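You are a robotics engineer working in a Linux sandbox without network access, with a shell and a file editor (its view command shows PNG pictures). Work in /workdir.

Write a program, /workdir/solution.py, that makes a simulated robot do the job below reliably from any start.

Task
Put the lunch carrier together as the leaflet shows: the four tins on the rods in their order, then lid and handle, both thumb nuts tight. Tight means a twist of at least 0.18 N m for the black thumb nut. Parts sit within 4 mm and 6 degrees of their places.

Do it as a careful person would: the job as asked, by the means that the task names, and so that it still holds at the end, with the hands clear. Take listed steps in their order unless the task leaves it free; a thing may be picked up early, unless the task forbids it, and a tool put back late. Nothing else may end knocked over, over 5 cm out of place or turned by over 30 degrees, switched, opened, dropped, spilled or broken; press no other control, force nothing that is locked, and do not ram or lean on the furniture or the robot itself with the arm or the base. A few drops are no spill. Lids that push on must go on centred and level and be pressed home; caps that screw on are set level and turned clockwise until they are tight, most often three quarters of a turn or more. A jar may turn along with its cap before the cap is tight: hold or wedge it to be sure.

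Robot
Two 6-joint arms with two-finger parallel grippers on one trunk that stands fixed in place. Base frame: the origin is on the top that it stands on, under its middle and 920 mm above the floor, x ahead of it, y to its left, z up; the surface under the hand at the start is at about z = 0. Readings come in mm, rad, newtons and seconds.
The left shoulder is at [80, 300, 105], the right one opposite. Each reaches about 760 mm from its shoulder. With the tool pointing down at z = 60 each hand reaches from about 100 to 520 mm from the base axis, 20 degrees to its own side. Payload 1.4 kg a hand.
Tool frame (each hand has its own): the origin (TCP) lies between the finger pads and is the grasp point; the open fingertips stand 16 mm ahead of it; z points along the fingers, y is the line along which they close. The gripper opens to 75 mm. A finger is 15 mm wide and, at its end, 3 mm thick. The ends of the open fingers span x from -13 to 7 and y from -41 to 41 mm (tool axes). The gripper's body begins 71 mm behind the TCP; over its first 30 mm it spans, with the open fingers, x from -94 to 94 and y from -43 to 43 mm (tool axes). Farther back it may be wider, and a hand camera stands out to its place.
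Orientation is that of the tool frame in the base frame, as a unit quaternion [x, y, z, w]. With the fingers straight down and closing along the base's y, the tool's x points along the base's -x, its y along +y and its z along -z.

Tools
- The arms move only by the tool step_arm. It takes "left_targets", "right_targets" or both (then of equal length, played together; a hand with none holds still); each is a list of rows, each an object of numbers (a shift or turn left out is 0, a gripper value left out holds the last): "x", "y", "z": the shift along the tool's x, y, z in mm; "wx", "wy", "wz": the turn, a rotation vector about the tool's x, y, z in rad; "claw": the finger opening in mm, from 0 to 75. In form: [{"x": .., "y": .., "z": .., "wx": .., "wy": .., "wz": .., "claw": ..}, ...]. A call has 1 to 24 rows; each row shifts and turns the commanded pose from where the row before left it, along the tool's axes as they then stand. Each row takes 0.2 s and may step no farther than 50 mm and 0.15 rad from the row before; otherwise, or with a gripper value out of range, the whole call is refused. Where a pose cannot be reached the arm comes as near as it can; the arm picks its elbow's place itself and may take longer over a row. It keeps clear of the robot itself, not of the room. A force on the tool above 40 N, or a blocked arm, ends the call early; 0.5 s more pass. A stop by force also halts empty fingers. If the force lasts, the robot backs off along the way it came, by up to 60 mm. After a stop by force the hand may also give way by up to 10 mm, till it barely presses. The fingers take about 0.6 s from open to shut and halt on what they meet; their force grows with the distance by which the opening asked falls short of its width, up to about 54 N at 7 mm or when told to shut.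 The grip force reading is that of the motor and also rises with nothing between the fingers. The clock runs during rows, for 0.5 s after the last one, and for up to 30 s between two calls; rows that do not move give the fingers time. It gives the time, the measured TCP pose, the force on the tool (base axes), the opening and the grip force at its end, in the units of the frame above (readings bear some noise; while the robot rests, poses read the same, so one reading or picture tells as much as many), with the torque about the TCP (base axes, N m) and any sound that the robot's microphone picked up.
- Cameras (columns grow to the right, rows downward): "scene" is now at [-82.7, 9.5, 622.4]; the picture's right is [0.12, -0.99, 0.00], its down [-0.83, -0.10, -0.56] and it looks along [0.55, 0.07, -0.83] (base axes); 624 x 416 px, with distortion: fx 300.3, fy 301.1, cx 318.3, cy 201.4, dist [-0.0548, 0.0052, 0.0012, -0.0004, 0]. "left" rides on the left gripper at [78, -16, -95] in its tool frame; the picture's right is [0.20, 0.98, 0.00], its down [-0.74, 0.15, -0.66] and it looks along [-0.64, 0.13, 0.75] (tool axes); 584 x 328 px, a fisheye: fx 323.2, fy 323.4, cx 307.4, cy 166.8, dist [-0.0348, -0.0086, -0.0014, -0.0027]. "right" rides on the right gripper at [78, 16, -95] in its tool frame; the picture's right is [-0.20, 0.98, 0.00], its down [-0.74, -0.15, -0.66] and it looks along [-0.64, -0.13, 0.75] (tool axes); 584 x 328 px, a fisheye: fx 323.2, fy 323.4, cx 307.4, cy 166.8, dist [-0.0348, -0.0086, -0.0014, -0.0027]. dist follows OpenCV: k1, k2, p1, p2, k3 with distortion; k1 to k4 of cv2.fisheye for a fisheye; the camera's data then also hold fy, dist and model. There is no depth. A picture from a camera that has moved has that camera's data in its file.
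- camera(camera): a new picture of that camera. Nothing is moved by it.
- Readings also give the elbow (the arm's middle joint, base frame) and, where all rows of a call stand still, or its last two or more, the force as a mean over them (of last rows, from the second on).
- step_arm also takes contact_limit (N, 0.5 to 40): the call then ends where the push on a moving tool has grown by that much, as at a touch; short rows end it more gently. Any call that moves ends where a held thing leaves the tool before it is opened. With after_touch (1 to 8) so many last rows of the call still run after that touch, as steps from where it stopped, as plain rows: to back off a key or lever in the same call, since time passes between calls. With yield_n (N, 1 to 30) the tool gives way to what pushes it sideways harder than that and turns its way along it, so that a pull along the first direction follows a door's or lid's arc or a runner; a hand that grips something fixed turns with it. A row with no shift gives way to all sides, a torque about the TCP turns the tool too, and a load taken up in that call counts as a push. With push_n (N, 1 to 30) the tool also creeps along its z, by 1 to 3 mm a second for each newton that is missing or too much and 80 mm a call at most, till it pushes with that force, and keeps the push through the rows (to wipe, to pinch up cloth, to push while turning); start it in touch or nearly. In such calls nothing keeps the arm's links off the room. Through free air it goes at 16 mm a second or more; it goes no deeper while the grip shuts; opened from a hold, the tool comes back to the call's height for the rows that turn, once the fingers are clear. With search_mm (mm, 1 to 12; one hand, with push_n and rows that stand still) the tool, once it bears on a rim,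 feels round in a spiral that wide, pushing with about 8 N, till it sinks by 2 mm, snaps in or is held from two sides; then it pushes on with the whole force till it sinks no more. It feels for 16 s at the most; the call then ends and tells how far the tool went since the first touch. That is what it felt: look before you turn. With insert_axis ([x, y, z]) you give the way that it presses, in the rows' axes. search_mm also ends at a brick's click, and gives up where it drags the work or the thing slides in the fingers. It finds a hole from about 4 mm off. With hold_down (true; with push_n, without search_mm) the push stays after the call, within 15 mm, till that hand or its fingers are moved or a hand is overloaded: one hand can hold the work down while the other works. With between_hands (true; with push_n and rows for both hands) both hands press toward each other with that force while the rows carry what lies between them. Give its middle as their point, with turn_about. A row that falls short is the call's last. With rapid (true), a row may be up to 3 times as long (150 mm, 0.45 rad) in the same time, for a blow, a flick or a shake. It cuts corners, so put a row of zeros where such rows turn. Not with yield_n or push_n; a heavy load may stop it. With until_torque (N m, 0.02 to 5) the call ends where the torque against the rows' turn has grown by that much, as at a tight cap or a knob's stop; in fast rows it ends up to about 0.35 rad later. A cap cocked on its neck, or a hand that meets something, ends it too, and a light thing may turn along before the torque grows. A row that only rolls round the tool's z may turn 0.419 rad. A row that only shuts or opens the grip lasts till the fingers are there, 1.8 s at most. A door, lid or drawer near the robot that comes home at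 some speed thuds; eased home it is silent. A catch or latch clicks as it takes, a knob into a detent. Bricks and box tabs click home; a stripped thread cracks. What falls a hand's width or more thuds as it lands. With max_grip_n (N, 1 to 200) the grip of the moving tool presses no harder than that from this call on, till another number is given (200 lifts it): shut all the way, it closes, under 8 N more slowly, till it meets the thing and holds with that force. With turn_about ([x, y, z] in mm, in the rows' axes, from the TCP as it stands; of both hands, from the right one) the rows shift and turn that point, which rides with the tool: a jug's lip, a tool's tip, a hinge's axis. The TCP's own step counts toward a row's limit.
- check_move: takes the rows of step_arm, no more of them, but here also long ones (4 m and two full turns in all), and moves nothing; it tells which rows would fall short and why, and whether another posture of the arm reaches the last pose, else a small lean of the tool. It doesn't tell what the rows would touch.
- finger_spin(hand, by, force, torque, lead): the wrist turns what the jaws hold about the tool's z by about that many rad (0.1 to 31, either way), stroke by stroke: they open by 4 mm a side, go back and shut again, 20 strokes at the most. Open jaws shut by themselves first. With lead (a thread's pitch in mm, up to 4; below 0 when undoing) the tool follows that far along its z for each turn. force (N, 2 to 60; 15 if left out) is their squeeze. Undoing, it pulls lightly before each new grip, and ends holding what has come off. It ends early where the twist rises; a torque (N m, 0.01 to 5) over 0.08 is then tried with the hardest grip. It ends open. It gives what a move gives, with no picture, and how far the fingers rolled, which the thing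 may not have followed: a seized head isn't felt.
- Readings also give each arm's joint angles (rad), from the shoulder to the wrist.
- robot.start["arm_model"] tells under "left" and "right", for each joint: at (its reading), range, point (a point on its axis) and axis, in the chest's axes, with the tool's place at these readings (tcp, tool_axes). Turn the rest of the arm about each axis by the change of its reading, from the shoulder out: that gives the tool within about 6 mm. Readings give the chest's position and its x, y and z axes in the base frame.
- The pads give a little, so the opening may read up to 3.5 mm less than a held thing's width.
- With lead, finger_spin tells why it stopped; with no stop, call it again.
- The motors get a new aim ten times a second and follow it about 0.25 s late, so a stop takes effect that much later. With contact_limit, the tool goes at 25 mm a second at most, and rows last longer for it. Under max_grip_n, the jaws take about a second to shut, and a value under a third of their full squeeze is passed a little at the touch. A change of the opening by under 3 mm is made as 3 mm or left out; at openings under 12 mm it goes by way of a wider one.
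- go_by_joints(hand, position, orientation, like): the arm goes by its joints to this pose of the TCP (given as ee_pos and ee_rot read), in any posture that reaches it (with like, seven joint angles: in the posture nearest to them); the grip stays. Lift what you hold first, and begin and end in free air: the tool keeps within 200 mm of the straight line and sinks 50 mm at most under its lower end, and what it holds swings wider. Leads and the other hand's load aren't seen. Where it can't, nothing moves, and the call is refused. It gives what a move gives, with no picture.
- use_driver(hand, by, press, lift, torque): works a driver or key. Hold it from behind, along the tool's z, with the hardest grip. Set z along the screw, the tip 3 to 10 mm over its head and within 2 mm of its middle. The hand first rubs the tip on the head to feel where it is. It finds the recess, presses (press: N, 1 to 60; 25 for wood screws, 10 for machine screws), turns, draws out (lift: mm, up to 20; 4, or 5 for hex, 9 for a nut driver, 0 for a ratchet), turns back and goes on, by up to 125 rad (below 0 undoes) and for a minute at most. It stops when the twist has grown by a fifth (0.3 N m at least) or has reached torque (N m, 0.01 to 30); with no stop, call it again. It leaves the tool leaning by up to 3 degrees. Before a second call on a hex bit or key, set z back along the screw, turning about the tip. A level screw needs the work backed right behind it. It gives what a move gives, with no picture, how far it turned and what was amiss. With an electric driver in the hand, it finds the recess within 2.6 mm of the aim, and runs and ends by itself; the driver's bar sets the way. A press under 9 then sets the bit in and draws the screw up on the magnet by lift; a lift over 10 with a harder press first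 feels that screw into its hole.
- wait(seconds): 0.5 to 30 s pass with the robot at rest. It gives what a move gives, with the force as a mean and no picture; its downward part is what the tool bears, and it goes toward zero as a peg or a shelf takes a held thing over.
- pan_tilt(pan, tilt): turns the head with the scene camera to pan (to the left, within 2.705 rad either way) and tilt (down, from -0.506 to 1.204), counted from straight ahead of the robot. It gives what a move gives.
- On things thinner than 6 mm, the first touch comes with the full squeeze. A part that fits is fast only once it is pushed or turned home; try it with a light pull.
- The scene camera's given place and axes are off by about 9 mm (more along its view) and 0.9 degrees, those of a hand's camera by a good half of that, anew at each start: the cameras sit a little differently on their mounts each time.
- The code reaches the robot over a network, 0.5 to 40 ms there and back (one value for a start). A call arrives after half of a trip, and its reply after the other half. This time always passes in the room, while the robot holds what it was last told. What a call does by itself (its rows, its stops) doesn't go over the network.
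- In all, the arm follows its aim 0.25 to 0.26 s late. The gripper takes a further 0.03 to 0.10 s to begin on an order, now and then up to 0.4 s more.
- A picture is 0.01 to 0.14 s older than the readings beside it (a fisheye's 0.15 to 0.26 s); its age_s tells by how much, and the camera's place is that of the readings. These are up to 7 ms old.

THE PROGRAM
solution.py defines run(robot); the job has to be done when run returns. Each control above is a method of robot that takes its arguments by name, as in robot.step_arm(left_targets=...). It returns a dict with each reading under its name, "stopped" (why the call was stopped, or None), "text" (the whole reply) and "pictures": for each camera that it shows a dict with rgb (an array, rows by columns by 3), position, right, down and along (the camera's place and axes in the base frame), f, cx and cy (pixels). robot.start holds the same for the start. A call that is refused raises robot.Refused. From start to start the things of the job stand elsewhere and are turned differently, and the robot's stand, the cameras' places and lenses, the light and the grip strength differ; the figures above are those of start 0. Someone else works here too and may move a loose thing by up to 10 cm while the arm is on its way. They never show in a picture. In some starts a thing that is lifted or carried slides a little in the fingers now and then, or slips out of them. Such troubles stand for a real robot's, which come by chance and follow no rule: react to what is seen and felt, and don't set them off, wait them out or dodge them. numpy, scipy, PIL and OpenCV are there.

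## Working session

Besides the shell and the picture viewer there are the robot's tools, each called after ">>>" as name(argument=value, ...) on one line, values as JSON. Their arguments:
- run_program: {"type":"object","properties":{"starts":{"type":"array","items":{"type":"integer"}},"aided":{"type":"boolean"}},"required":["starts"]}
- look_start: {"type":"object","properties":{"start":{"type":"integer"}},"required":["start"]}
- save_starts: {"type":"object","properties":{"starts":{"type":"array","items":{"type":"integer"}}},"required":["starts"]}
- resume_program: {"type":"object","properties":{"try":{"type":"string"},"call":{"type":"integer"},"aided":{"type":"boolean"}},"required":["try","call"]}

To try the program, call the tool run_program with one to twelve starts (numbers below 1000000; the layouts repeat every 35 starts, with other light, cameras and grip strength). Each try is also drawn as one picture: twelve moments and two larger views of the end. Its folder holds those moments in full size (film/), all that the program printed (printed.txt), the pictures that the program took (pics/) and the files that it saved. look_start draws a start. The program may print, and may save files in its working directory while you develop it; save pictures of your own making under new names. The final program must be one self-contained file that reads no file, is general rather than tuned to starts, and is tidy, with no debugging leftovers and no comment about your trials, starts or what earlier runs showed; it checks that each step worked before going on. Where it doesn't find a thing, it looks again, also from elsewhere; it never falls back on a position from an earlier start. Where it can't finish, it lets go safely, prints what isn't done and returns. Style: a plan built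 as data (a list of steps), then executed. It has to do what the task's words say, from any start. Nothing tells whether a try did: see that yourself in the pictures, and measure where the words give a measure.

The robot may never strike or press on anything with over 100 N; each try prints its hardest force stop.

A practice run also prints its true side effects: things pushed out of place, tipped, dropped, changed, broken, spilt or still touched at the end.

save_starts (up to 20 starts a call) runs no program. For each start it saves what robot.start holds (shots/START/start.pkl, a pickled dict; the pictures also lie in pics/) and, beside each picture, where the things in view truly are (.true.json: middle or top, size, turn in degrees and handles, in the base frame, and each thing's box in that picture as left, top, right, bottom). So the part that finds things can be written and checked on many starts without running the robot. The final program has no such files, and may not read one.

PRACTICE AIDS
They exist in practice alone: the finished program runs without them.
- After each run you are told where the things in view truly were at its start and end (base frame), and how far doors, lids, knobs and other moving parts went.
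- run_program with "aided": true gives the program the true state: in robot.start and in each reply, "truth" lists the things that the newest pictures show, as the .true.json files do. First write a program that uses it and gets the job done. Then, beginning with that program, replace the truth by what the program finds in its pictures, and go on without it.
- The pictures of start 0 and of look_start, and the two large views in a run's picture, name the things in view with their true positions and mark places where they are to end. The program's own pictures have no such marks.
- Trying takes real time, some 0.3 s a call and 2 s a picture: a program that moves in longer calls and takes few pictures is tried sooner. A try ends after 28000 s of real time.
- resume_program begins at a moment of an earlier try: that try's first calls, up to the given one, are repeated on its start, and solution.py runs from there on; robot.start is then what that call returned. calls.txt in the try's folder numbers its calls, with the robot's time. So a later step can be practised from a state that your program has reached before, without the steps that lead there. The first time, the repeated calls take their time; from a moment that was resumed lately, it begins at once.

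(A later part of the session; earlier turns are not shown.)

```bash
cd /workdir && ls && wc -l src/* && cat src/88_skills.py
```

```text
dev
pics
runs
shots
solution.py
src
start0
  104 src/10_geom.py
  114 src/20_arm.py
  135 src/30_shot.py
  125 src/40_shapes.py
  123 src/50_fit.py
  159 src/60_find.py
  156 src/70_room.py
  165 src/80_cell.py
  169 src/82_look.py
  106 src/85_grips.py
  264 src/88_skills.py
  187 src/90_nuts.py
   89 src/95_plan.py
 1896 total


# ---------------------------------------------------------------- taking and leaving things

def look_closely(cell, hand, thing, shots):
    """One more picture of a standing thing; its pose is then as this hand's newest picture has it."""
    shots.append(cell.snap(hand))
    camera, before = shots[-1].pose, thing.pose
    found = best_fit(shots, {thing: np.r_[[0.3 * DEG] * 2, 0.06, 5, 5, 1.5]}, cell.things)
    thing.pose = camera @ inverse(shots[-1].pose) @ thing.pose if found else before
    return found


def check_hold(hand):
    low, high = GRIPS[hand.held.shape].width
    if not low < hand.opening < high:
        thing, hand.held = hand.held, None
        thing.pose = standing(*thing.pose[:2, 3], hand.taken_from[2, 3], yaw_of(thing.pose))
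        raise Trouble("the fingers don't hold the %s" % thing.name)


def approach(cell, hand, thing, grip):
    """Bring the open fingers around the thing, looking at it on the way."""
    hand.claw, shots = GRIPS[thing.shape].opening, []
    cell.travel(hand, hand.solve(thing.pose @ grip @ shift(z=-STAND_OFF)))
    for back, within in ((STAND_OFF / 2, 2), (0, 1.2)):
        if not look_closely(cell, hand, thing, shots):
            raise Trouble("the %s is not where it was" % thing.name)
        goal = thing.pose @ grip @ shift(z=-back)
        blocked = cell.slide(hand, goal, GENTLE, contact_limit=20) or norm(hand.miss(goal)) > 7 or hand.pressed()
        if not blocked:
            hand.learn(0.7)
            cell.settle(hand, goal, within, rounds=4)
        if blocked or norm(hand.miss(goal)) > 4:
            raise Trouble("the hand met something on its way to the %s" % thing.name)


def take(cell, hand, thing, grip):
    park(cell, cell.other(hand))
    cell.last_grip = hand, thing.pose @ grip
    approach(cell, hand, thing, grip)
    cell.set_claw([hand], 0, max_grip_n=FULL_GRIP)
    hand.held, hand.grip, hand.taken_from = thing, inverse(thing.pose) @ hand.where(), thing.pose
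    check_hold(hand)
    hand.wanted = hand.now


def pick(cell, hand, thing, grip):
    take(cell, hand, thing, grip)
    cell.slide(hand, shift(z=LIFT) @ hand.meant(), 8)
    check_hold(hand)
    hand.learn(0.7)


def ease(cell, hand):
    """Take the strain off the arm: aim for where it is."""
    hand.held, hand.wanted, hand.heading = None, hand.now, np.zeros(6)
    cell.slide(hand, hand.where(), GENTLE, still=0)


def let_go(cell, hand, check=True):
    """Open the fingers, draw back along them, and see that the thing has stayed."""
    thing, shots = hand.held, []
    ease(cell, hand)
    cell.set_claw([hand], GRIPS[thing.shape].opening)
    thing.pose, start = levelled(thing.pose), hand.meant()
    for back in (STAND_OFF / 2, STAND_OFF):
        cell.slide(hand, start @ shift(z=-back), 8, still=2)
        hand.learn(0.7)
        stays = not check or look_closely(cell, hand, thing, shots)
    if not stays:
        raise Trouble("the %s is not where it was put" % thing.name)


def set_down(cell, hand, pose):
    """Lower the held thing from just above a pose till it stands, and leave it there."""
    thing = hand.held
    for depth in (2, 6, 10, 14):
        cell.slide(hand, shift(z=-depth) @ pose @ hand.grip, GENTLE)
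        check_hold(hand)
        if hand.miss(hand.meant())[:, 2].mean() > 3.5 or hand.pressed():
            break
    if abs(thing.pose[2, 3] - pose[2, 3]) > 9:
        raise Trouble("the %s doesn't come to stand" % thing.name)
    thing.pose = standing(*thing.pose[:2, 3], pose[2, 3], yaw_of(thing.pose))
    let_go(cell, hand)


def put_aside(cell, hand, place):
    above = shift(z=LIFT) @ place @ hand.grip
    cell.travel(hand, hand.solve(above))
    check_hold(hand)
    cell.settle(hand, shift(z=10 - LIFT) @ above, 2, rounds=4)
    set_down(cell, hand, place)


def fetch(cell, thing, goal_costs):
    """Get the thing into a hand, in a grip that suits its goal; returns that hand."""
    for _ in range(4):
        hand, grip, place = next_move(cell, thing, goal_costs)
        pick(cell, hand, thing, grip)
        if place is None:
            return hand
        put_aside(cell, hand, place)
    raise Trouble("no grip on the %s that suits its place" % thing.name)


# ---------------------------------------------------------------- the frame

AZIMUTHS = np.arange(-180, 180, 5) * DEG


def widest_window(fine):
    """The highest azimuth and the width of the longest stretch of AZIMUTHS that is fine."""
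    edges = np.flatnonzero(np.diff(np.r_[0, fine, 0])).reshape(-1, 2)
    first, end = max(edges, key=lambda pair: pair[1] - pair[0], default=(0, 0))
    return AZIMUTHS[end - 1], (end - 1 - first) * 5 * DEG


def on_rod(stand, side, height, azimuth=0.):
    """The pose of a nut at this height on the left (-1) or right (1) rod, with the frame at this stand."""
    rod = -side * np.sign(stand[1, 0]) * ROD_X
    return shift(*carry(stand, [[rod, 0, height]])[0]) @ turn(Z, azimuth)


def turning_grip(azimuth, tilt):
    return shift(z=15) @ leaning(azimuth, tilt) @ shift(z=-4)


def nut_room(cell, stand):
    """With the frame at this stand, how far the nuts can be turned in one go, at their start and later; the least."""
    handle, widths = Thing("handle", HANDLE, stand @ shift(z=SEAT_HEIGHTS["handle"])), []

    def width(hand, side, grip):
        tools = on_rod(stand, side, ROD_TOP, AZIMUTHS) @ grip
        steps = np.stack([shift(z=-8) @ tools, shift(z=15) @ tools @ shift(z=-30)], 1)
        return widest_window(np.isfinite(Room(hand, GRIPS[NUT].opening, [handle]).cost(steps, 4)))[1]

    for hand in cell.hands:
        widths.append(max(width(hand, hand.side, turning_grip(0, tilt * DEG)) for tilt in (55, 80)) - 15 * DEG)
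        widths.append(max(width(each, hand.side, knob_grips(13.5)[2]) for each in cell.hands))
    return min(*widths, 65 * DEG)


def best_stand(cell):
    """The free pose near the frame's own that leaves the most room for the nuts, and that room."""
    x, y, yaw = combinations(np.arange(300, 400, 22), np.arange(-150, 151, 15) + cell.frame.pose[1, 3], np.array([85, 100]) * DEG)
    stands = standing(x, y, 0, yaw)
    gaps = clearances(cell, cell.frame, stands) * ~over_tray(cell, stands)
    free = np.flatnonzero(gaps >= min(22, gaps.max() - 4))
    rooms = np.array([nut_room(cell, stands[k]) for k in free])
    best = np.argmax(rooms / DEG + 0.2 * gaps[free] - 0.03 * norm((stands[free] - cell.frame.pose)[:, :2, 3]))
    return stands[free[best]], rooms[best]


def dragged(pose, rod, target):
    """The frame's poses while one rod (x in its axes) is led straight to a target, and the other trails."""
    (lead, trail), poses = carry(pose, [[rod, 0, 0], [-rod, 0, 0]])[:, :2], []
    for lead in np.linspace(lead, target, 25):
        along = unit(lead - trail)
        trail = lead - 2 * ROD_X * along
        poses.append(standing(*(lead + trail) / 2, pose[2, 3], math.atan2(*(along * rod)[::-1])))
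    return np.array(poses[::4])


def set_up_frame(cell):
    """Slide the frame by its rods, one at a time, till the hands will have room to turn both nuts."""
    frame, grips = cell.frame, GRIPS[FRAME].poses
    if nut_room(cell, frame.pose) > 47 * DEG:
        return
    stand, best_room = best_stand(cell)
    for attempt in range(5):
        if nut_room(cell, frame.pose) > min(best_room - 7 * DEG, 47 * DEG) - 3 * DEG * attempt:
            break
        moves = []
        for target in (stand, stand @ turn(Z, math.pi)):
            for rod in (ROD_X, -ROD_X):
                way = dragged(frame.pose, rod, carry(target, [[rod, 0, 0]])[0, :2])
                left = norm(carry(way[-1] - target, eyelets(0))).sum()
                bumps = np.maximum(4 - clearances(cell, frame, way[1:]).min(), 0)
                own = grips[grips[:, 0, 3] * rod > 0]
                for hand in cell.hands if norm(way[-1] - way[0]).max() > 8 else []:
                    costs = grip_cost(cell, hand, frame, way, own, 1).max(0) + 15 * left + 100 * bumps
                    moves.append((costs.min(), hand, own[costs.argmin()], way))
        cost, hand, grip, way = min(moves, key=lambda move: move[0], default=[np.inf] * 4)
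        if not np.isfinite(cost):
            break
        take(cell, hand, frame, grip)
        stopped = cell.drive({hand: hand.solve(way @ inverse(way[0]) @ hand.meant())}, 10, still=2)
        if stopped:
            raise Trouble("the frame doesn't slide: " + stopped)
        let_go(cell, hand, check=False)
        look_again(cell)
    if nut_room(cell, frame.pose) < 12 * DEG:
        raise Trouble("the frame can't be stood so that both rods are in reach")


# ---------------------------------------------------------------- putting parts on the rods

CLEAR_ABOVE = ROD_TOP + 13


def gauge(cell, hand, places):
    """Find the held part and the rods in the same pictures, by both hands."""
    part, frame = hand.held, cell.frame
    shots = views_from(cell, cell.other(hand), places) + [cell.snap(hand)]
    check_hold(hand)
    before = part.pose, frame.pose
    if not best_fit(shots, {part: np.r_[[3 * DEG] * 3, 4, 4, 4], frame: standing_spread(3, 1)}, cell.things):
        part.pose, frame.pose = before
        raise Trouble("the %s and the rods are not where they should be" % part.name)
    cell.follow_frame()
    hand.grip = inverse(part.pose) @ hand.where()


def slip_over_tips(cell, hand, seat, places):
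    """One try at getting the holes over the rods' tips; if it fails the part is back above them."""
    part = hand.held
    depth = min(14., ROD_TOP - part.shape.holes[0, 2] - seat[2, 3] - 3)

    def at(gap):
        return cell.frame.pose @ shift(z=ROD_TOP + gap - part.shape.holes[0, 2] - seat[2, 3]) @ seat @ hand.grip

    cell.settle(hand, at(7), 1.2)
    gauge(cell, hand, places)
    cell.settle(hand, at(4), 0.9, rounds=14)
    for gap in np.linspace(-3, -depth, 3):
        if cell.slide(hand, at(gap), 3) or np.abs(hand.miss(at(gap))).max() > 4:
            break
    else:
        gauge(cell, hand, places)
        if np.abs(hand.miss(at(gap))).max() < 3.5:
            return True
    cell.slide(hand, shift(z=12 - gap) @ hand.meant(), GENTLE)
    gauge(cell, hand, places)
    return False


def put_on_rods(cell, name):
    part, frame, height = cell.named(name), cell.frame, SEAT_HEIGHTS[name]
    if part in cell.seats:
        return
    seats, grips, rise = shift(z=height) @ turn(Z, [0, math.pi]), GRIPS[part.shape].poses, CLEAR_ABOVE - height
    costs = {hand: grip_cost(cell, hand, part, frame.pose @ seats, grips, rise).min(0) for hand in cell.hands}
    hand = fetch(cell, part, costs)
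    seat = seats[grip_cost(cell, hand, part, frame.pose @ seats, hand.grip[None], rise).argmin()]
    above = frame.pose @ shift(z=rise) @ seat @ hand.grip
    cell.travel(hand, hand.solve(above))
    check_hold(hand)
    cell.settle(hand, above, 2.5, rounds=4)
    places = stations(cell, cell.other(hand), [part, frame], frame.pose[:3, 3] + [0, 0, CLEAR_ABOVE], 3)
    gauge(cell, hand, places)
    if not any(slip_over_tips(cell, hand, seat, places) for _ in range(4)):
        raise Trouble("the %s doesn't go onto the rods" % name)
    park(cell, cell.other(hand))
    way = part.pose[2, 3] - height - 8
    for up in np.linspace(way, 0, 2 + int(abs(way) // 50))[1:] if way > 0 else []:
        goal = frame.pose @ shift(z=up + 8) @ seat @ hand.grip
        stopped = cell.slide(hand, goal, GENTLE)
        check_hold(hand)
        if stopped or hand.miss(goal)[:, 2].max() > 7:
            raise Trouble("the %s sticks on the rods" % name)
    set_down(cell, hand, frame.pose @ seat)
    cell.seats[part] = seat
```

```bash
cd /workdir && cat src/90_nuts.py src/95_plan.py
```

```text
# ---------------------------------------------------------------- the thumb nuts

PITCH, THREAD_START = 1., ROD_TOP - 3
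LEFT, RIGHT = -1, 1


def nut_on(cell, side):
    """The nut that is on this rod, if any."""
    place = on_rod(cell.frame.pose, side, THREAD_START)
    return next((part for part in cell.seats if part.shape is NUT and norm((part.pose - place)[:2, 3]) < ROD_X), None)


def note_nut_on_rod(cell, nut):
    side = min((LEFT, RIGHT), key=lambda side: norm((on_rod(cell.frame.pose, side, 0) - nut.pose)[:2, 3]))
    nut.pose = on_rod(cell.frame.pose, side, THREAD_START)
    cell.seats[nut] = inverse(cell.frame.pose) @ nut.pose


def stays_down(cell, hand, pull):
    """Lift the held thing by so many mm; if it doesn't follow, take the pull back and return True."""
    goal = shift(z=pull) @ hand.where()
    cell.slide(hand, goal, 3, still=2)
    check_hold(hand)
    if hand.miss(goal)[:, 2].min() > -0.54 * pull:
        return False
    cell.slide(hand, shift(z=-1.5) @ hand.where(), GENTLE)
    return True


def catch_thread(cell, hand, side, places, first, width, aside):
    """One try at setting the held nut on its rod, so many mm aside, and turning it into the thread."""
    def at(gap, azimuth=first):
        return shift(*aside) @ on_rod(cell.frame.pose, side, ROD_TOP, azimuth) @ shift(z=gap) @ hand.grip

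    cell.settle(hand, at(7), 1.2)
    gauge(cell, hand, places)
    cell.settle(hand, at(3.5), 0.8, rounds=12)
    cell.slide(hand, at(-5), 3)
    cell.drive({hand: hand.solve(at(np.linspace(-5, -6.5, 12), first - np.linspace(0, width, 12)))}, 13, still=2)
    check_hold(hand)
    if stays_down(cell, hand, 8) or stays_down(cell, hand, 9):
        return True
    cell.drive({hand: hand.solve(at(12, first - np.linspace(width, 0, 12)))}, LADEN)
    return False


def start_nut(cell, side):
    """Start a nut on the left or right rod."""
    if nut_on(cell, side):
        return
    grips, place, goal_costs = GRIPS[NUT].poses, on_rod(cell.frame.pose, side, THREAD_START), {}
    nut = max((thing for thing in cell.things if thing.shape is NUT and thing not in cell.seats),
              key=lambda thing: thing.pose[1, 3])
    for hand in cell.hands:
        costs = grip_cost(cell, hand, nut, place[None], grips, 18).reshape(24, -1)
        by_width = np.maximum.accumulate([np.roll(costs, k, 0) for k in range(4)]).min(1)[1:]
        goal_costs[hand] = np.tile(np.minimum(by_width, by_width[0] + 900).mean(0), 24)
    hand = fetch(cell, nut, goal_costs)
    hand.grip = turn(Z, -math.atan2(hand.grip[1, 2], hand.grip[0, 2])) @ hand.grip
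    costs = grip_cost(cell, hand, nut, place @ turn(Z, AZIMUTHS), hand.grip[None], 18)[:, 0]
    first, width = widest_window(costs < costs.min() + 500)
    if width < 14 * DEG:
        raise Trouble("no room to turn the %s" % nut.name)
    first, width = first - max(0, width - 45 * DEG) / 2, min(width, 45 * DEG)
    above = on_rod(cell.frame.pose, side, CLEAR_ABOVE + 3, first) @ hand.grip
    cell.travel(hand, hand.solve(above))
    check_hold(hand)
    cell.settle(hand, above, 2.5, rounds=4)
    places = stations(cell, cell.other(hand), [nut, cell.frame], place[:3, 3] + [0, 0, 9], 3)
    gauge(cell, hand, places)
    asides = [(0, 0)] + [(1.4 * math.cos(2.4 * k), 1.4 * math.sin(2.4 * k)) for k in range(9)]
    if not any(catch_thread(cell, hand, side, places, first, width, aside) for aside in asides):
        raise Trouble("the %s doesn't take the thread" % nut.name)
    note_nut_on_rod(cell, nut)
    let_go(cell, hand, check=False)


class Turner:
    """One hand at the nut on its side, with the lean and the range of azimuths in which it has the longest strokes."""

    def __init__(self, cell, hand, other=None):
        self.hand, self.nut = hand, nut_on(cell, hand.side)
        self.nut.pose = self.home = shift(*self.nut.pose[:3, 3])
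        room = Room(hand, GRIPS[NUT].opening, [thing for thing in cell.things if thing is not self.nut],
                    other_arm=other and other.sweep())
        windows = []
        for tilt in np.arange(45, 86, 10) * DEG:
            heights = on_rod(cell.frame.pose, hand.side, THREAD_START) @ shift(z=[0, -5 * PITCH])
            fine = np.isfinite(room.cost(heights @ turning_grip(AZIMUTHS, tilt)[:, None], least=3))
            windows.append((*widest_window(fine), tilt))
        self.first, self.width, self.tilt = max(windows, key=lambda window: min(window[1], 110 * DEG) + 0.3 * window[2])
        self.beyond = 0.    # how far beyond its proper place between the fingers the nut lies

    def grip(self, turned):
        """The tool in the nut's axes, so far clockwise from the beginning of a stroke."""
        return turn(Z, self.first - turned) @ shift(-self.beyond) @ turning_grip(0, self.tilt)

    def sweep(self):
        tools = self.home @ self.grip(np.linspace(0, self.width, 4))
        middles, radii = balls_of(self.hand, self.hand.solve(tools), GRIPS[NUT].opening)
        return middles.reshape(-1, 3), np.tile(radii, 4)

    def narrow(self, width):
        self.first, self.width = self.first - (self.width - width) / 2, width

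    def turned(self, tool):
        return self.first - math.atan2(tool[1, 2], tool[0, 2])

    def way(self, end, pull):
        """True angles for going on to this turn; the nut is drawn towards its home by up to so many mm."""
        homeward = (self.home - self.nut.pose)[:2, 3]
        middle = shift(*homeward * min(1, pull / (norm(homeward) + 1e-6))) @ self.nut.pose
        return self.hand.solve(middle @ self.grip(np.linspace(self.turned(self.hand.meant()), end, 12)))

    def look(self, cell):
        """See where the nut lies between the open fingers."""
        shot, before, tool = cell.snap(self.hand), self.nut.pose, self.hand.where()
        camera = shot.pose
        found = best_fit([shot], {self.nut: np.r_[[LEVEL] * 3, 3, 3, 0.7]}, cell.things)
        seen = camera @ inverse(shot.pose) @ self.nut.pose
        self.nut.pose = shift(*seen[:2, 3], before[2, 3]) if found and norm((seen - before)[:2, 3]) < 8 else before
        proper = tool @ inverse(turning_grip(0, self.tilt))
        self.beyond = dot((self.nut.pose - proper)[:2, 3], unit(proper[:2, 0]))

    def follow(self, turned):
        """The shut fingers have turned the nut by so much: it is where they are, and lower on its rod."""
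        tool = self.hand.where()
        self.nut.pose = shift(*(tool @ inverse(self.grip(self.turned(tool))))[:2, 3],
                              self.nut.pose[2, 3] - PITCH * turned / (2 * math.pi))

    def twist(self):
        """How hard the nut resists, as read: the friction of the joints is part of it."""
        lever = (self.hand.where() - self.nut.pose)[:3, 3] / 1000
        return (self.hand.torque + np.cross(lever, self.hand.force))[2]


def go_to_nuts(cell):
    """Bring the open fingers of each hand around its nut, ready for strokes of the same length."""
    cramped, roomy = sorted((Turner(cell, hand) for hand in cell.hands), key=lambda turner: turner.width)
    cramped.narrow(min(cramped.width - 5 * DEG, 100 * DEG))
    turners = [cramped, Turner(cell, roomy.hand, cramped)]
    width = min(turner.width for turner in turners)
    if width < 20 * DEG:
        raise Trouble("no room to turn the nuts")
    for hand in cell.hands:
        park(cell, hand)
    for turner in turners:
        turner.narrow(width)
        approach(cell, turner.hand, turner.nut, turner.grip(width / 2))
        turner.nut.pose = turner.home = shift(*turner.nut.pose[:3, 3])
    return turners


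def swing(cell, turners, ends, pace, pull=0., **options):
    return cell.drive({turner.hand: turner.way(end, pull) for turner, end in zip(turners, ends)}, pace, **options)


def follow_nuts(cell, turners):
    """The carrier stands where its nuts are."""
    left, right = (turner.nut.pose[:2, 3] for turner in sorted(turners, key=lambda turner: turner.hand.side))
    yaw = yaw_of(cell.frame.pose)
    cell.frame.pose = standing(*(left + right) / 2, cell.frame.pose[2, 3],
                               yaw + wrapped(math.atan2(*(left - right)[::-1]) - yaw, math.pi))
    cell.seats.update({turner.nut: inverse(cell.frame.pose) @ turner.nut.pose for turner in turners})
    cell.follow_frame()


def regrip(cell, turners, squeeze):
    """With open fingers back to the beginning of a stroke, and shut them on the nuts."""
    for turner in turners:
        turner.beyond = 0.
    swing(cell, turners, [0, 0], 26, still=2)
    for turner in turners:
        turner.hand.learn(0.3)
        turner.look(cell)
    cell.set_claw(cell.hands, 0, max_grip_n=squeeze)
    low, high = GRIPS[NUT].width
    if not all(low < hand.opening < high for hand in cell.hands):
        raise Trouble("a hand has missed its nut")
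    for turner in turners:
        turner.follow(0)


def tighten_nuts(cell):
    pass


# ---------------------------------------------------------------- the job

def draw_back(cell, hand):
    """Take an empty hand out from whatever may stand around its fingers."""
    if hand.where()[2, 3] > 290:
        return
    ease(cell, hand)
    cell.set_claw([hand], max(hand.claw, hand.opening + 14))
    for back in (STAND_OFF, STAND_OFF / 2):
        goal = hand.meant() @ shift(z=-back)
        if np.isfinite(cell.room(hand).cost(goal[None], least=0)):
            cell.slide(hand, goal, 8)
            return


def put_back(cell, hand):
    """Return the held thing to where it was taken from."""
    thing = hand.held
    hand.wanted = hand.now
    if thing is cell.frame or thing in cell.seats:
        return let_go(cell, hand, check=False)
    over_rods = norm((thing.pose - cell.frame.pose)[:2, 3]) < (ROD_X + 20 if thing.shape is NUT else 30)
    rise_by = CLEAR_ABOVE - thing.pose[2, 3] if over_rods else LIFT + hand.taken_from[2, 3] - thing.pose[2, 3]
    if over_rods and thing.shape is NUT and stays_down(cell, hand, 9):
        note_nut_on_rod(cell, thing)
        return let_go(cell, hand, check=False)
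    goal = shift(z=max(rise_by, 0)) @ hand.meant()
    for share in np.linspace(1, 0, 2 + int(max(rise_by, 0) // 30))[1:]:
        cell.slide(hand, shift(z=-share * max(rise_by, 0)) @ goal, GENTLE)
        check_hold(hand)
        if hand.miss(hand.meant())[:, 2].min() < -14:
            return let_go(cell, hand, check=False)
    put_aside(cell, hand, hand.taken_from)


def clear_hands(cell):
    """Empty both hands and take them out of the way."""
    for hand in sorted(cell.hands, key=lambda hand: hand.held is not None):
        try:
            if hand.held:
                put_back(cell, hand)
        except Trouble as trouble:
            print("While putting back:", trouble)
            if hand.held:
                raise
        draw_back(cell, hand)
        park(cell, hand)


def regroup(cell):
    """After a step has failed: free the hands, and find out how things stand."""
    if cell.last_grip:
        cell.failed_grips.append(cell.last_grip)
    clear_hands(cell)
    if cell.frame:
        look_again(cell)


PLAN = ([("find the parts", survey), ("stand the frame within reach of both hands", set_up_frame)]
        + [("put the %s on the rods" % name, put_on_rods, name) for name in SEAT_HEIGHTS]
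        + [("start the left nut", start_nut, LEFT), ("start the right nut", start_nut, RIGHT)]
        + [("tighten both nuts", tighten_nuts), ("take the hands clear", clear_hands)])
TRIES = 4


def carry_out(cell, what, skill, *details):
    """Do one step of the plan, with a few tries; returns whether it worked."""
    for attempt in range(TRIES):
        try:
            if attempt:
                regroup(cell)
            cell.last_grip = None
            skill(cell, *details)
            print("Done:", what)
            return True
        except (Trouble, cell.robot.Refused) as trouble:
            print("Could not %s: %s" % (what, trouble))
    return False


def run(robot):
    cell = Cell(robot)
    for number, step in enumerate(PLAN):
        if not carry_out(cell, *step):
            carry_out(cell, "let go and take the hands clear", clear_hands)
            print("Not done:", "; ".join(what for what, *_ in PLAN[number:]))
            return
```

```bash
cd /workdir && cat src/10_geom.py src/20_arm.py src/70_room.py
```

```text
import copy
import math
from dataclasses import dataclass, field

import cv2
import numpy as np
import scipy.fft
import scipy.sparse
from scipy.spatial import ConvexHull
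from scipy.spatial.transform import Rotation

DEG = math.pi / 180
X, Y, Z = 0, 1, 2


class Trouble(Exception):
    """A step did not work out."""


class NoWay(Trouble):
    """An arm has no clear way to where it should go."""


# ---------------------------------------------------------------- poses (4 x 4, mm; leading axes allowed)

def turn(axis, angle):
    angle = np.asarray(angle, float)
    pose = np.tile(np.eye(4), angle.shape + (1, 1))
    i, j = (axis + 1) % 3, (axis + 2) % 3
    pose[..., i, i] = pose[..., j, j] = np.cos(angle)
    pose[..., j, i] = np.sin(angle)
    pose[..., i, j] = -np.sin(angle)
    return pose


def shift(x=0., y=0., z=0.):
    offset = np.stack(np.broadcast_arrays(x, y, z), -1)
    pose = np.tile(np.eye(4), offset.shape[:-1] + (1, 1))
    pose[..., :3, 3] = offset
    return pose


def pose_of(position, rotation):
    pose = np.eye(4)
    pose[:3, :3], pose[:3, 3] = rotation, position
    return pose


def standing(x, y, z, yaw):
    return shift(x, y, z) @ turn(Z, yaw)


def leaning(azimuth, tilt):
    """The tool pointing down, its fingertips leaning by tilt towards azimuth, closing horizontally."""
    return turn(Z, azimuth) @ turn(Y, math.pi - np.asarray(tilt))


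def yaw_of(pose):
    return math.atan2(pose[1, 0], pose[0, 0])


def tilt_of(pose):
    return math.acos(min(1., pose[2, 2]))


def levelled(pose):
    return standing(*pose[:3, 3], yaw_of(pose))


def inverse(pose):
    return np.linalg.inv(pose)


def carry(pose, points):
    return np.asarray(points, float) @ np.swapaxes(pose[..., :3, :3], -1, -2) + pose[..., None, :3, 3]


def nudged(pose, step):
    """The pose turned about its own origin by step[:3] and shifted by step[3:], in base axes."""
    return pose_of(pose[:3, 3] + step[3:], Rotation.from_rotvec(step[:3]).as_matrix() @ pose[:3, :3])


def step_between(a, b):
    return np.r_[Rotation.from_matrix(b[:3, :3] @ a[:3, :3].T).as_rotvec(), b[:3, 3] - a[:3, 3]]


def norm(vectors):
    return np.sqrt(np.sum(np.square(vectors), -1))


def unit(vectors):
    return vectors / np.maximum(norm(vectors), 1e-9)[..., None]


def dot(a, b):
    return np.sum(a * b, -1)


def wrapped(angle, period=2 * math.pi):
    return (angle + period / 2) % period - period / 2


def combinations(*values):
    return [grid.ravel() for grid in np.meshgrid(*values, indexing="ij")]


# ---------------------------------------------------------------- the arms

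UPPER_ARM, FOREARM, WRIST_LINK = 264., (245., 0., 60.), 73.9
WRIST_TO_TCP = np.array([44., 0., 166.4])
JOINT_LOW = np.array([-2.5, -1.536, 0.42, -1.536, -1.535, -2.059])
JOINT_HIGH = np.array([2.5, 2.059, 3.054, 1.536, 1.535, 2.059])
JOINT_AXES = np.array([[0, 0, 1], [0, 1, 0], [0, 1, 0], [0, 1, 0], [-1, 0, 0], [0, 0, 1]], float)
LINK_MASSES = np.array([0., 1.2, 1.0, 0.45, 0.4, 0.7])
LINK_MIDDLES = np.array([[0, 0, 0], [0, 0, 132], [122, 0, 30], [0, 0, 37], [0, 0, 10], [4, 0, 76]], float)
JOINT_PLAY = np.array([0., 0.1, 0.1, 0.12, 0.12, 0.15]) * DEG
# An arm's flaws: joint offsets, joint compliances (per N m), errors of the camera's mount and of the arm's own mount.
OFFSETS, COMPLIANCES, CAMERA_MOUNT, ARM_MOUNT = [slice(at, at + 6) for at in range(0, 24, 6)]
FLAW_MEAN = np.r_[np.array([0, .2, -.4, 0, 0, 0, 0, .045, .06, .27, .5, .5]) * DEG, np.zeros(7), -.75 * DEG, 0, 0, 0, 2]
FLAW_SPREAD = np.r_[np.array([.7, .7, .7, 3, 3, 3, .001, .02, .03, .1, .2, .25, .5, .5, .5]) * DEG, 4, 4, 4,
                    np.array([.7, .7, .001]) * DEG, 10, 4, 3]
JOINT_SCATTER = np.array([.11, .05, .06, .08, .09, .1]) * DEG


class Arm:
    """Kinematics of one arm. `read` angles are the motors' own; `true` angles include offsets and sag."""

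    def __init__(self, name):
        self.name = name
        self.side = 1 if name == "right" else -1
        self.base = shift(60, -300 * self.side, 105)
        axes = np.array([[-.203 * self.side, -.7387, -.6428], [.9791, -.153 * self.side, -.133 * self.side],
                         [0, -.6564, .7545]])
        self.mount = pose_of([78, 16 * self.side, -95], Rotation.from_matrix(axes).as_matrix())
        self.flaws = FLAW_MEAN.copy()

    def shoulder(self):
        return nudged(self.base, self.flaws[ARM_MOUNT])

    def links(self, angles):
        """The frames of the six links, each with its origin on its joint's axis."""
        q = np.moveaxis(np.asarray(angles), -1, 0)
        chain = [self.shoulder() @ turn(Z, q[0])]
        for link in (shift(20) @ turn(Y, q[1]), shift(z=UPPER_ARM) @ turn(Y, q[2] - math.pi / 2),
                     shift(*FOREARM) @ turn(Y, q[3] + math.pi / 2), shift(z=WRIST_LINK) @ turn(X, -q[4]),
                     turn(Z, q[5])):
            chain.append(chain[-1] @ link)
        return np.stack(chain, -3)

    def tool(self, angles):
        return self.links(angles)[..., 5, :, :] @ shift(*WRIST_TO_TCP)

    def solve(self, tool):
        """Joint angles for a pose of the tool; NaN where it is too far."""
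        tool = inverse(self.shoulder()) @ tool
        tool_x, tool_z = tool[..., :3, 0], tool[..., :3, 2]
        wrist = tool[..., :3, 3] - tool[..., :3, :3] @ WRIST_TO_TCP
        azimuth = np.arctan2(wrist[..., 1], wrist[..., 0])
        plane = turn(Z, azimuth)[..., :3, :]
        outward, across, up = plane[..., 0], plane[..., 1], plane[..., 2]
        sideways = np.arcsin(np.clip(dot(tool_z, across), -1, 1))
        pitch = np.arctan2(dot(tool_z, outward), -tool_z[..., 2])
        out = dot(wrist, outward) - WRIST_LINK * np.sin(pitch) - 20
        high = wrist[..., 2] + WRIST_LINK * np.cos(pitch)
        span, forearm = np.hypot(out, high), norm(np.array(FOREARM))
        with np.errstate(invalid="ignore"):
            shoulder = np.arctan2(out, high) - np.arccos(
                (UPPER_ARM ** 2 + span ** 2 - forearm ** 2) / (2 * UPPER_ARM * span))
            elbow = math.pi + math.atan2(FOREARM[2], FOREARM[0]) - np.arccos(
                (UPPER_ARM ** 2 + forearm ** 2 - span ** 2) / (2 * UPPER_ARM * forearm))
        unrolled = -outward * np.cos(pitch)[..., None] - up * np.sin(pitch)[..., None]
        roll = np.arctan2(dot(tool_x, np.cross(tool_z, unrolled)), dot(tool_x, unrolled))
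        return np.stack([azimuth, shoulder, elbow, math.pi - pitch - shoulder - elbow, sideways, roll], -1)

    def axes(self, angles):
        links = self.links(angles)
        return links, links[..., :3, 3], (links[..., :3, :3] @ JOINT_AXES[:, :, None])[..., 0]

    def jacobian(self, angles, point):
        """How a point that rides on the tool turns and shifts with each joint."""
        _, origins, axes = self.axes(angles)
        return np.vstack([axes.T, np.cross(axes, point - origins).T])

    def gravity(self, angles):
        """The torque of the arm's weight on each joint, N m."""
        links, origins, axes = self.axes(angles)
        middles = origins + (links[..., :3, :3] @ LINK_MIDDLES[:, :, None])[..., 0]
        moments = np.flip(np.cumsum(np.flip(middles * LINK_MASSES[:, None], -2), -2), -2)
        moments -= origins * np.cumsum(LINK_MASSES[::-1])[::-1, None]
        return 9.81e-3 * dot(np.cross(moments, [0, 0, -1]), axes)

    def true(self, read):
        torque = self.gravity(read + self.flaws[OFFSETS])
        play = JOINT_PLAY * np.tanh(torque / [.3, .3, .3, .05, .05, .05])
        return read + self.flaws[OFFSETS] + self.flaws[COMPLIANCES] * torque + play

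    def read(self, true):
        read = true - self.flaws[OFFSETS]
        for _ in range(2):
            read = read + true - self.true(read)
        return read

    def room(self, true):
        """How far the nearest joint limit is, rad, a stretched elbow counting more; negative if out of reach."""
        read = true - self.flaws[OFFSETS]
        return np.nan_to_num(np.minimum((read - JOINT_LOW) * [1, 1, 0.4, 1, 1, 1], JOINT_HIGH - read).min(-1), nan=-1.)

    def camera_on_tool(self):
        return nudged(self.mount, self.flaws[CAMERA_MOUNT])

    def reading(self, reply):
        """The read angles from a reply, averaged over its two accounts of them."""
        q = np.delete(reply[self.name + "_joint angles"], 2)
        q = np.r_[self.side * q[0], q[1:4], self.side * (math.pi / 2 - q[4]), self.side * q[5]]
        told = pose_of(reply[self.name + "_ee_pos"], Rotation.from_quat(reply[self.name + "_ee_rot"]).as_matrix())
        told = self.shoulder() @ inverse(self.base) @ told
        both = self.solve(nudged(self.tool(q), step_between(self.tool(q), told) * [.5, .5, .5, .7, .7, .7]))
        return both if np.abs(both - q).max() < 0.02 else q


# ---------------------------------------------------------------- room to move

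def row_of_balls(start, end, radius):
    count = 1 + math.ceil(norm(np.subtract(end, start)) / (1.3 * radius))
    return np.c_[np.linspace(start, end, count), np.full(count, radius)]


# Balls (x, y, z, radius) that fill a finger and the rest of the hand (tool axes), and the links (their own axes).
FINGER_BALLS = np.vstack([row_of_balls((back, y, z), (front, y, z), radius) for z, back, front, y, radius in (
    (13.5, -5, 4, 1.5, 2.7), (7, -10, 4, 2, 3.2), (-1, -17, 3.5, 2.5, 3.8), (-10, -24, 3, 3.5, 4.8),
    (-20, -31, 2, 5.5, 6.8), (-31, -42, 0, 8, 9), (-45, -61, -3, 11, 12))])
HAND_BALLS = np.vstack([row_of_balls((-78, y, -70), (-8, y, -70), 20) for y in (-28, 0, 28)]
                       + [row_of_balls((-44, 0, -110), (-44, 0, -180), 34), row_of_balls((20, 0, -100), (55, 0, -100), 20),
                          row_of_balls((84, -15, -102), (84, 15, -102), 22)])
LINK_BALLS = {1: row_of_balls((0, 0, 0), (0, 0, UPPER_ARM), 55), 2: row_of_balls((40, 0, 50), FOREARM, 48),
              4: row_of_balls((-40, 0, 0), (-70, 0, 0), 38)}
FIXTURES = [Thing(name, Shape(NO_EDGES, NO_EDGES, solids), place) for name, solids, place in (
    ("trunk", [drum(60, 0, 130, 8), Solid(np.vstack([drum(32, 120, 130, 8).points, drum(40, 600, 700, -70).points]))], shift()),
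    ("left base", [drum(62, 0, 150), block((-45, 45), (-105, 105), (0, 8))], shift(60, 300)),
    ("right base", [drum(62, 0, 150), block((-45, 45), (-105, 105), (0, 8))], shift(60, -300)),
    ("back of the table", [Solid([(x, y, z) for x, z in ((550, 0), (615, 280), (900, 280), (900, 0)) for y in (-900, 250)]),
                           block((635, 900), (250, 900), (0, 280))], shift()),
    ("ends of the table", [block((0, 900), (-900, -630), (0, 150)), block((0, 900), (860, 1100), (0, 280))], shift()))]
UNSEEN = Thing("things not seen yet", Shape(NO_EDGES, NO_EDGES, [block((170, 700), (-900, 900), (0, 240))]), shift())
PLENTY = 40.
JOINT_REACH = np.array([450., 400, 300, 250, 180, 100])    # about how far the hand goes, mm per rad


def balls_of(arm, angles, opening):
    """Middles and radii of the balls that fill the arm, the hand's first."""
    fingers = FINGER_BALLS + [0, opening / 2, 0, 0]
    hand, links = np.vstack([fingers, fingers * [1, -1, 1, 1], HAND_BALLS]), arm.links(angles)
    middles = [carry(links[..., 5, :, :] @ shift(*WRIST_TO_TCP), hand[:, :3])]
    middles += [carry(links[..., link, :, :], balls[:, :3]) for link, balls in LINK_BALLS.items()]
    return np.concatenate(middles, -2), np.concatenate([hand[:, 3]] + [balls[:, 3] for balls in LINK_BALLS.values()])


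def gaps_to(things, middles, radii):
    """For each set of balls its gap to each thing, up to PLENTY."""
    gaps = np.full((len(middles), len(things)), PLENTY)
    for k, thing in enumerate(things):
        local = carry(inverse(thing.pose), middles)
        near = (local[..., 2] - radii < thing.shape.height + PLENTY) & (
            norm(local[..., :2]) - radii < thing.shape.radius + PLENTY)
        (sets, balls), local = np.nonzero(near), local[near]
        for solid in thing.shape.solids:
            np.minimum.at(gaps[:, k], sets, solid.distance(local, radii[balls] + PLENTY) - radii[balls])
    return gaps


def gap_between(middles, radii, others, other_radii):
    return (norm(middles[..., :, None, :] - others[..., None, :, :]) - radii[:, None] - other_radii).min((-1, -2))


@dataclass
class Room:
    """What one arm has to keep clear of, with this opening and this load (points in the tool's axes)."""
    arm: Arm
    opening: float
    things: list
    load: np.ndarray = field(default_factory=lambda: np.zeros((0, 3)))
    other_arm: tuple = None

    def gaps(self, angles):
        middles, radii = balls_of(self.arm, angles, self.opening)
        hand = 2 * len(FINGER_BALLS) + len(HAND_BALLS)
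        upper_arm = slice(hand, hand + len(LINK_BALLS[1]))
        coarse = slice(2 * len(FINGER_BALLS), hand)
        gaps = [gap_between(middles[:, coarse], radii[coarse], middles[:, upper_arm], radii[upper_arm])]
        middles = np.concatenate([middles, carry(self.arm.tool(angles), self.load)], 1)
        radii = np.r_[radii, np.full(len(self.load), 3.)]
        if self.other_arm:
            gaps.append(gap_between(middles[:, ::2], radii[::2] + 12, *self.other_arm))
        moving = np.delete(np.arange(len(radii)), range(hand, hand + 2))
        middles, radii = middles[:, moving], radii[moving]
        gaps.append((middles[..., 2] - radii).min(1))
        return np.minimum(np.c_[np.transpose(gaps), gaps_to(self.things + FIXTURES, middles, radii)], PLENTY)

    def cost(self, tools, least=2.):
        """For poses of the tool (..., steps, 4, 4): how cramped the worst step is; infinite if one won't do."""
        angles = self.arm.solve(tools)
        room = self.arm.room(angles).min(-1) / DEG
        cost, fine = np.full(room.shape, np.inf), room > 2.5
        if fine.any():
            gaps = self.gaps(angles[fine].reshape(-1, 6)).reshape(fine.sum(), angles.shape[-2], -1).min(1)
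            cramped = np.sum(np.maximum(25 - gaps, 0) ** 2, 1) + 4 * np.maximum(10 - room[fine], 0) ** 2
            cost[fine] = np.where(gaps.min(1) > least, cramped, np.inf)
        return cost

    def between(self, start, goal):
        """Joint angles along the way; a load keeps its tilt."""
        count = 2 + int(np.abs(goal - start) @ JOINT_REACH / 10)
        angles = np.linspace(start, goal, count)
        if len(self.load):
            tools = self.arm.tool(angles)
            ups = Rotation.from_matrix(tools[:, :3, :3]).inv().apply([0, 0, 1])
            wanted = unit(np.linspace(ups[0], ups[-1], count))
            tools[:, :3, :3] = tools[:, :3, :3] @ Rotation.from_rotvec(np.cross(wanted, ups)).as_matrix()
            angles = self.arm.solve(tools)
        return angles

    def route(self, start, goal, chance):
        """A clear way between two sets of joint angles, found by growing trees from both; and its margin."""
        ends = np.array([start, goal])
        end_places, end_gaps = self.arm.tool(ends)[:, :3, 3], self.gaps(ends)
        least_room = min(DEG, self.arm.room(ends).min() - 0.2 * DEG)

        def clear_part(first, second):
            way = self.between(first, second)
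            reached = np.argmin(np.r_[self.arm.room(way) >= least_room, False])
            for at in range(0, reached, 24):
                piece = way[at:min(at + 24, reached)]
                travelled = norm(self.arm.tool(piece)[:, None, :3, 3] - end_places)
                fine = (self.gaps(piece) >= np.minimum(margin, (end_gaps - 2 + 0.15 * travelled[..., None]).min(1))).all(1)
                if not fine.all():
                    return way[:int(0.8 * (at + fine.argmin()))], False
            return (way, True) if reached == len(way) else (way[:int(0.8 * reached)], False)

        def shortened(way):
            for share in chance.uniform(-0.2, 1.2, (25, 2)):
                first, last = np.sort(np.clip(share, 0, 1) * (len(way) - 1)).astype(int)
                short, whole = clear_part(way[first], way[last])
                if whole and len(short) < last - first:
                    way = np.vstack([way[:first], short, way[last + 1:]])
            return way

        for margin, count in ((24, 150), (17, 300), (11, 500), (6, 500)):
            way, whole = clear_part(start, goal)
            if whole:
                return way, margin
            trees = [start[None]], [goal[None]]
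            for k, target in enumerate(self.stops(start, goal, count, chance)):
                halves = {}
                for end in (k % 2, 1 - k % 2):
                    branch = min(trees[end], key=lambda grown: norm((grown[-1] - target) * JOINT_REACH))
                    way, whole = clear_part(branch[-1], target)
                    if whole or len(way) > 4:
                        branch = np.vstack([branch, way])
                        trees[end].append(branch)
                    halves[end], target = branch, branch[-1]
                if whole:
                    return shortened(np.vstack([halves[0], halves[1][::-1]])), margin
        raise NoWay("no clear way for the %s arm" % self.arm.name)

    def stops(self, start, goal, count, chance):
        """Joint angles drawn at random, mostly higher and nearer to the shoulder than the straight way."""
        share, boldness = np.clip(chance.uniform(-0.4, 1.4, (12 * count, 1)), 0, 1), chance.random((12 * count, 1))
        angles = start + share * (goal - start) + boldness * chance.normal([0, -.5, 0, 0, 0, 0], 0.5, (len(share), 6))
        if len(self.load):
            tools = turn(Z, chance.normal(0, boldness[:, 0])) @ self.arm.tool(np.where(share < 0.5, start, goal))
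            tools[:, :3, 3] = self.arm.tool(angles)[:, :3, 3]
            angles = self.arm.solve(tools)
        angles = angles[self.arm.room(angles) > 2 * DEG]
        return angles[self.arm.tool(angles)[:, 2, 3] > 60][:count]
```

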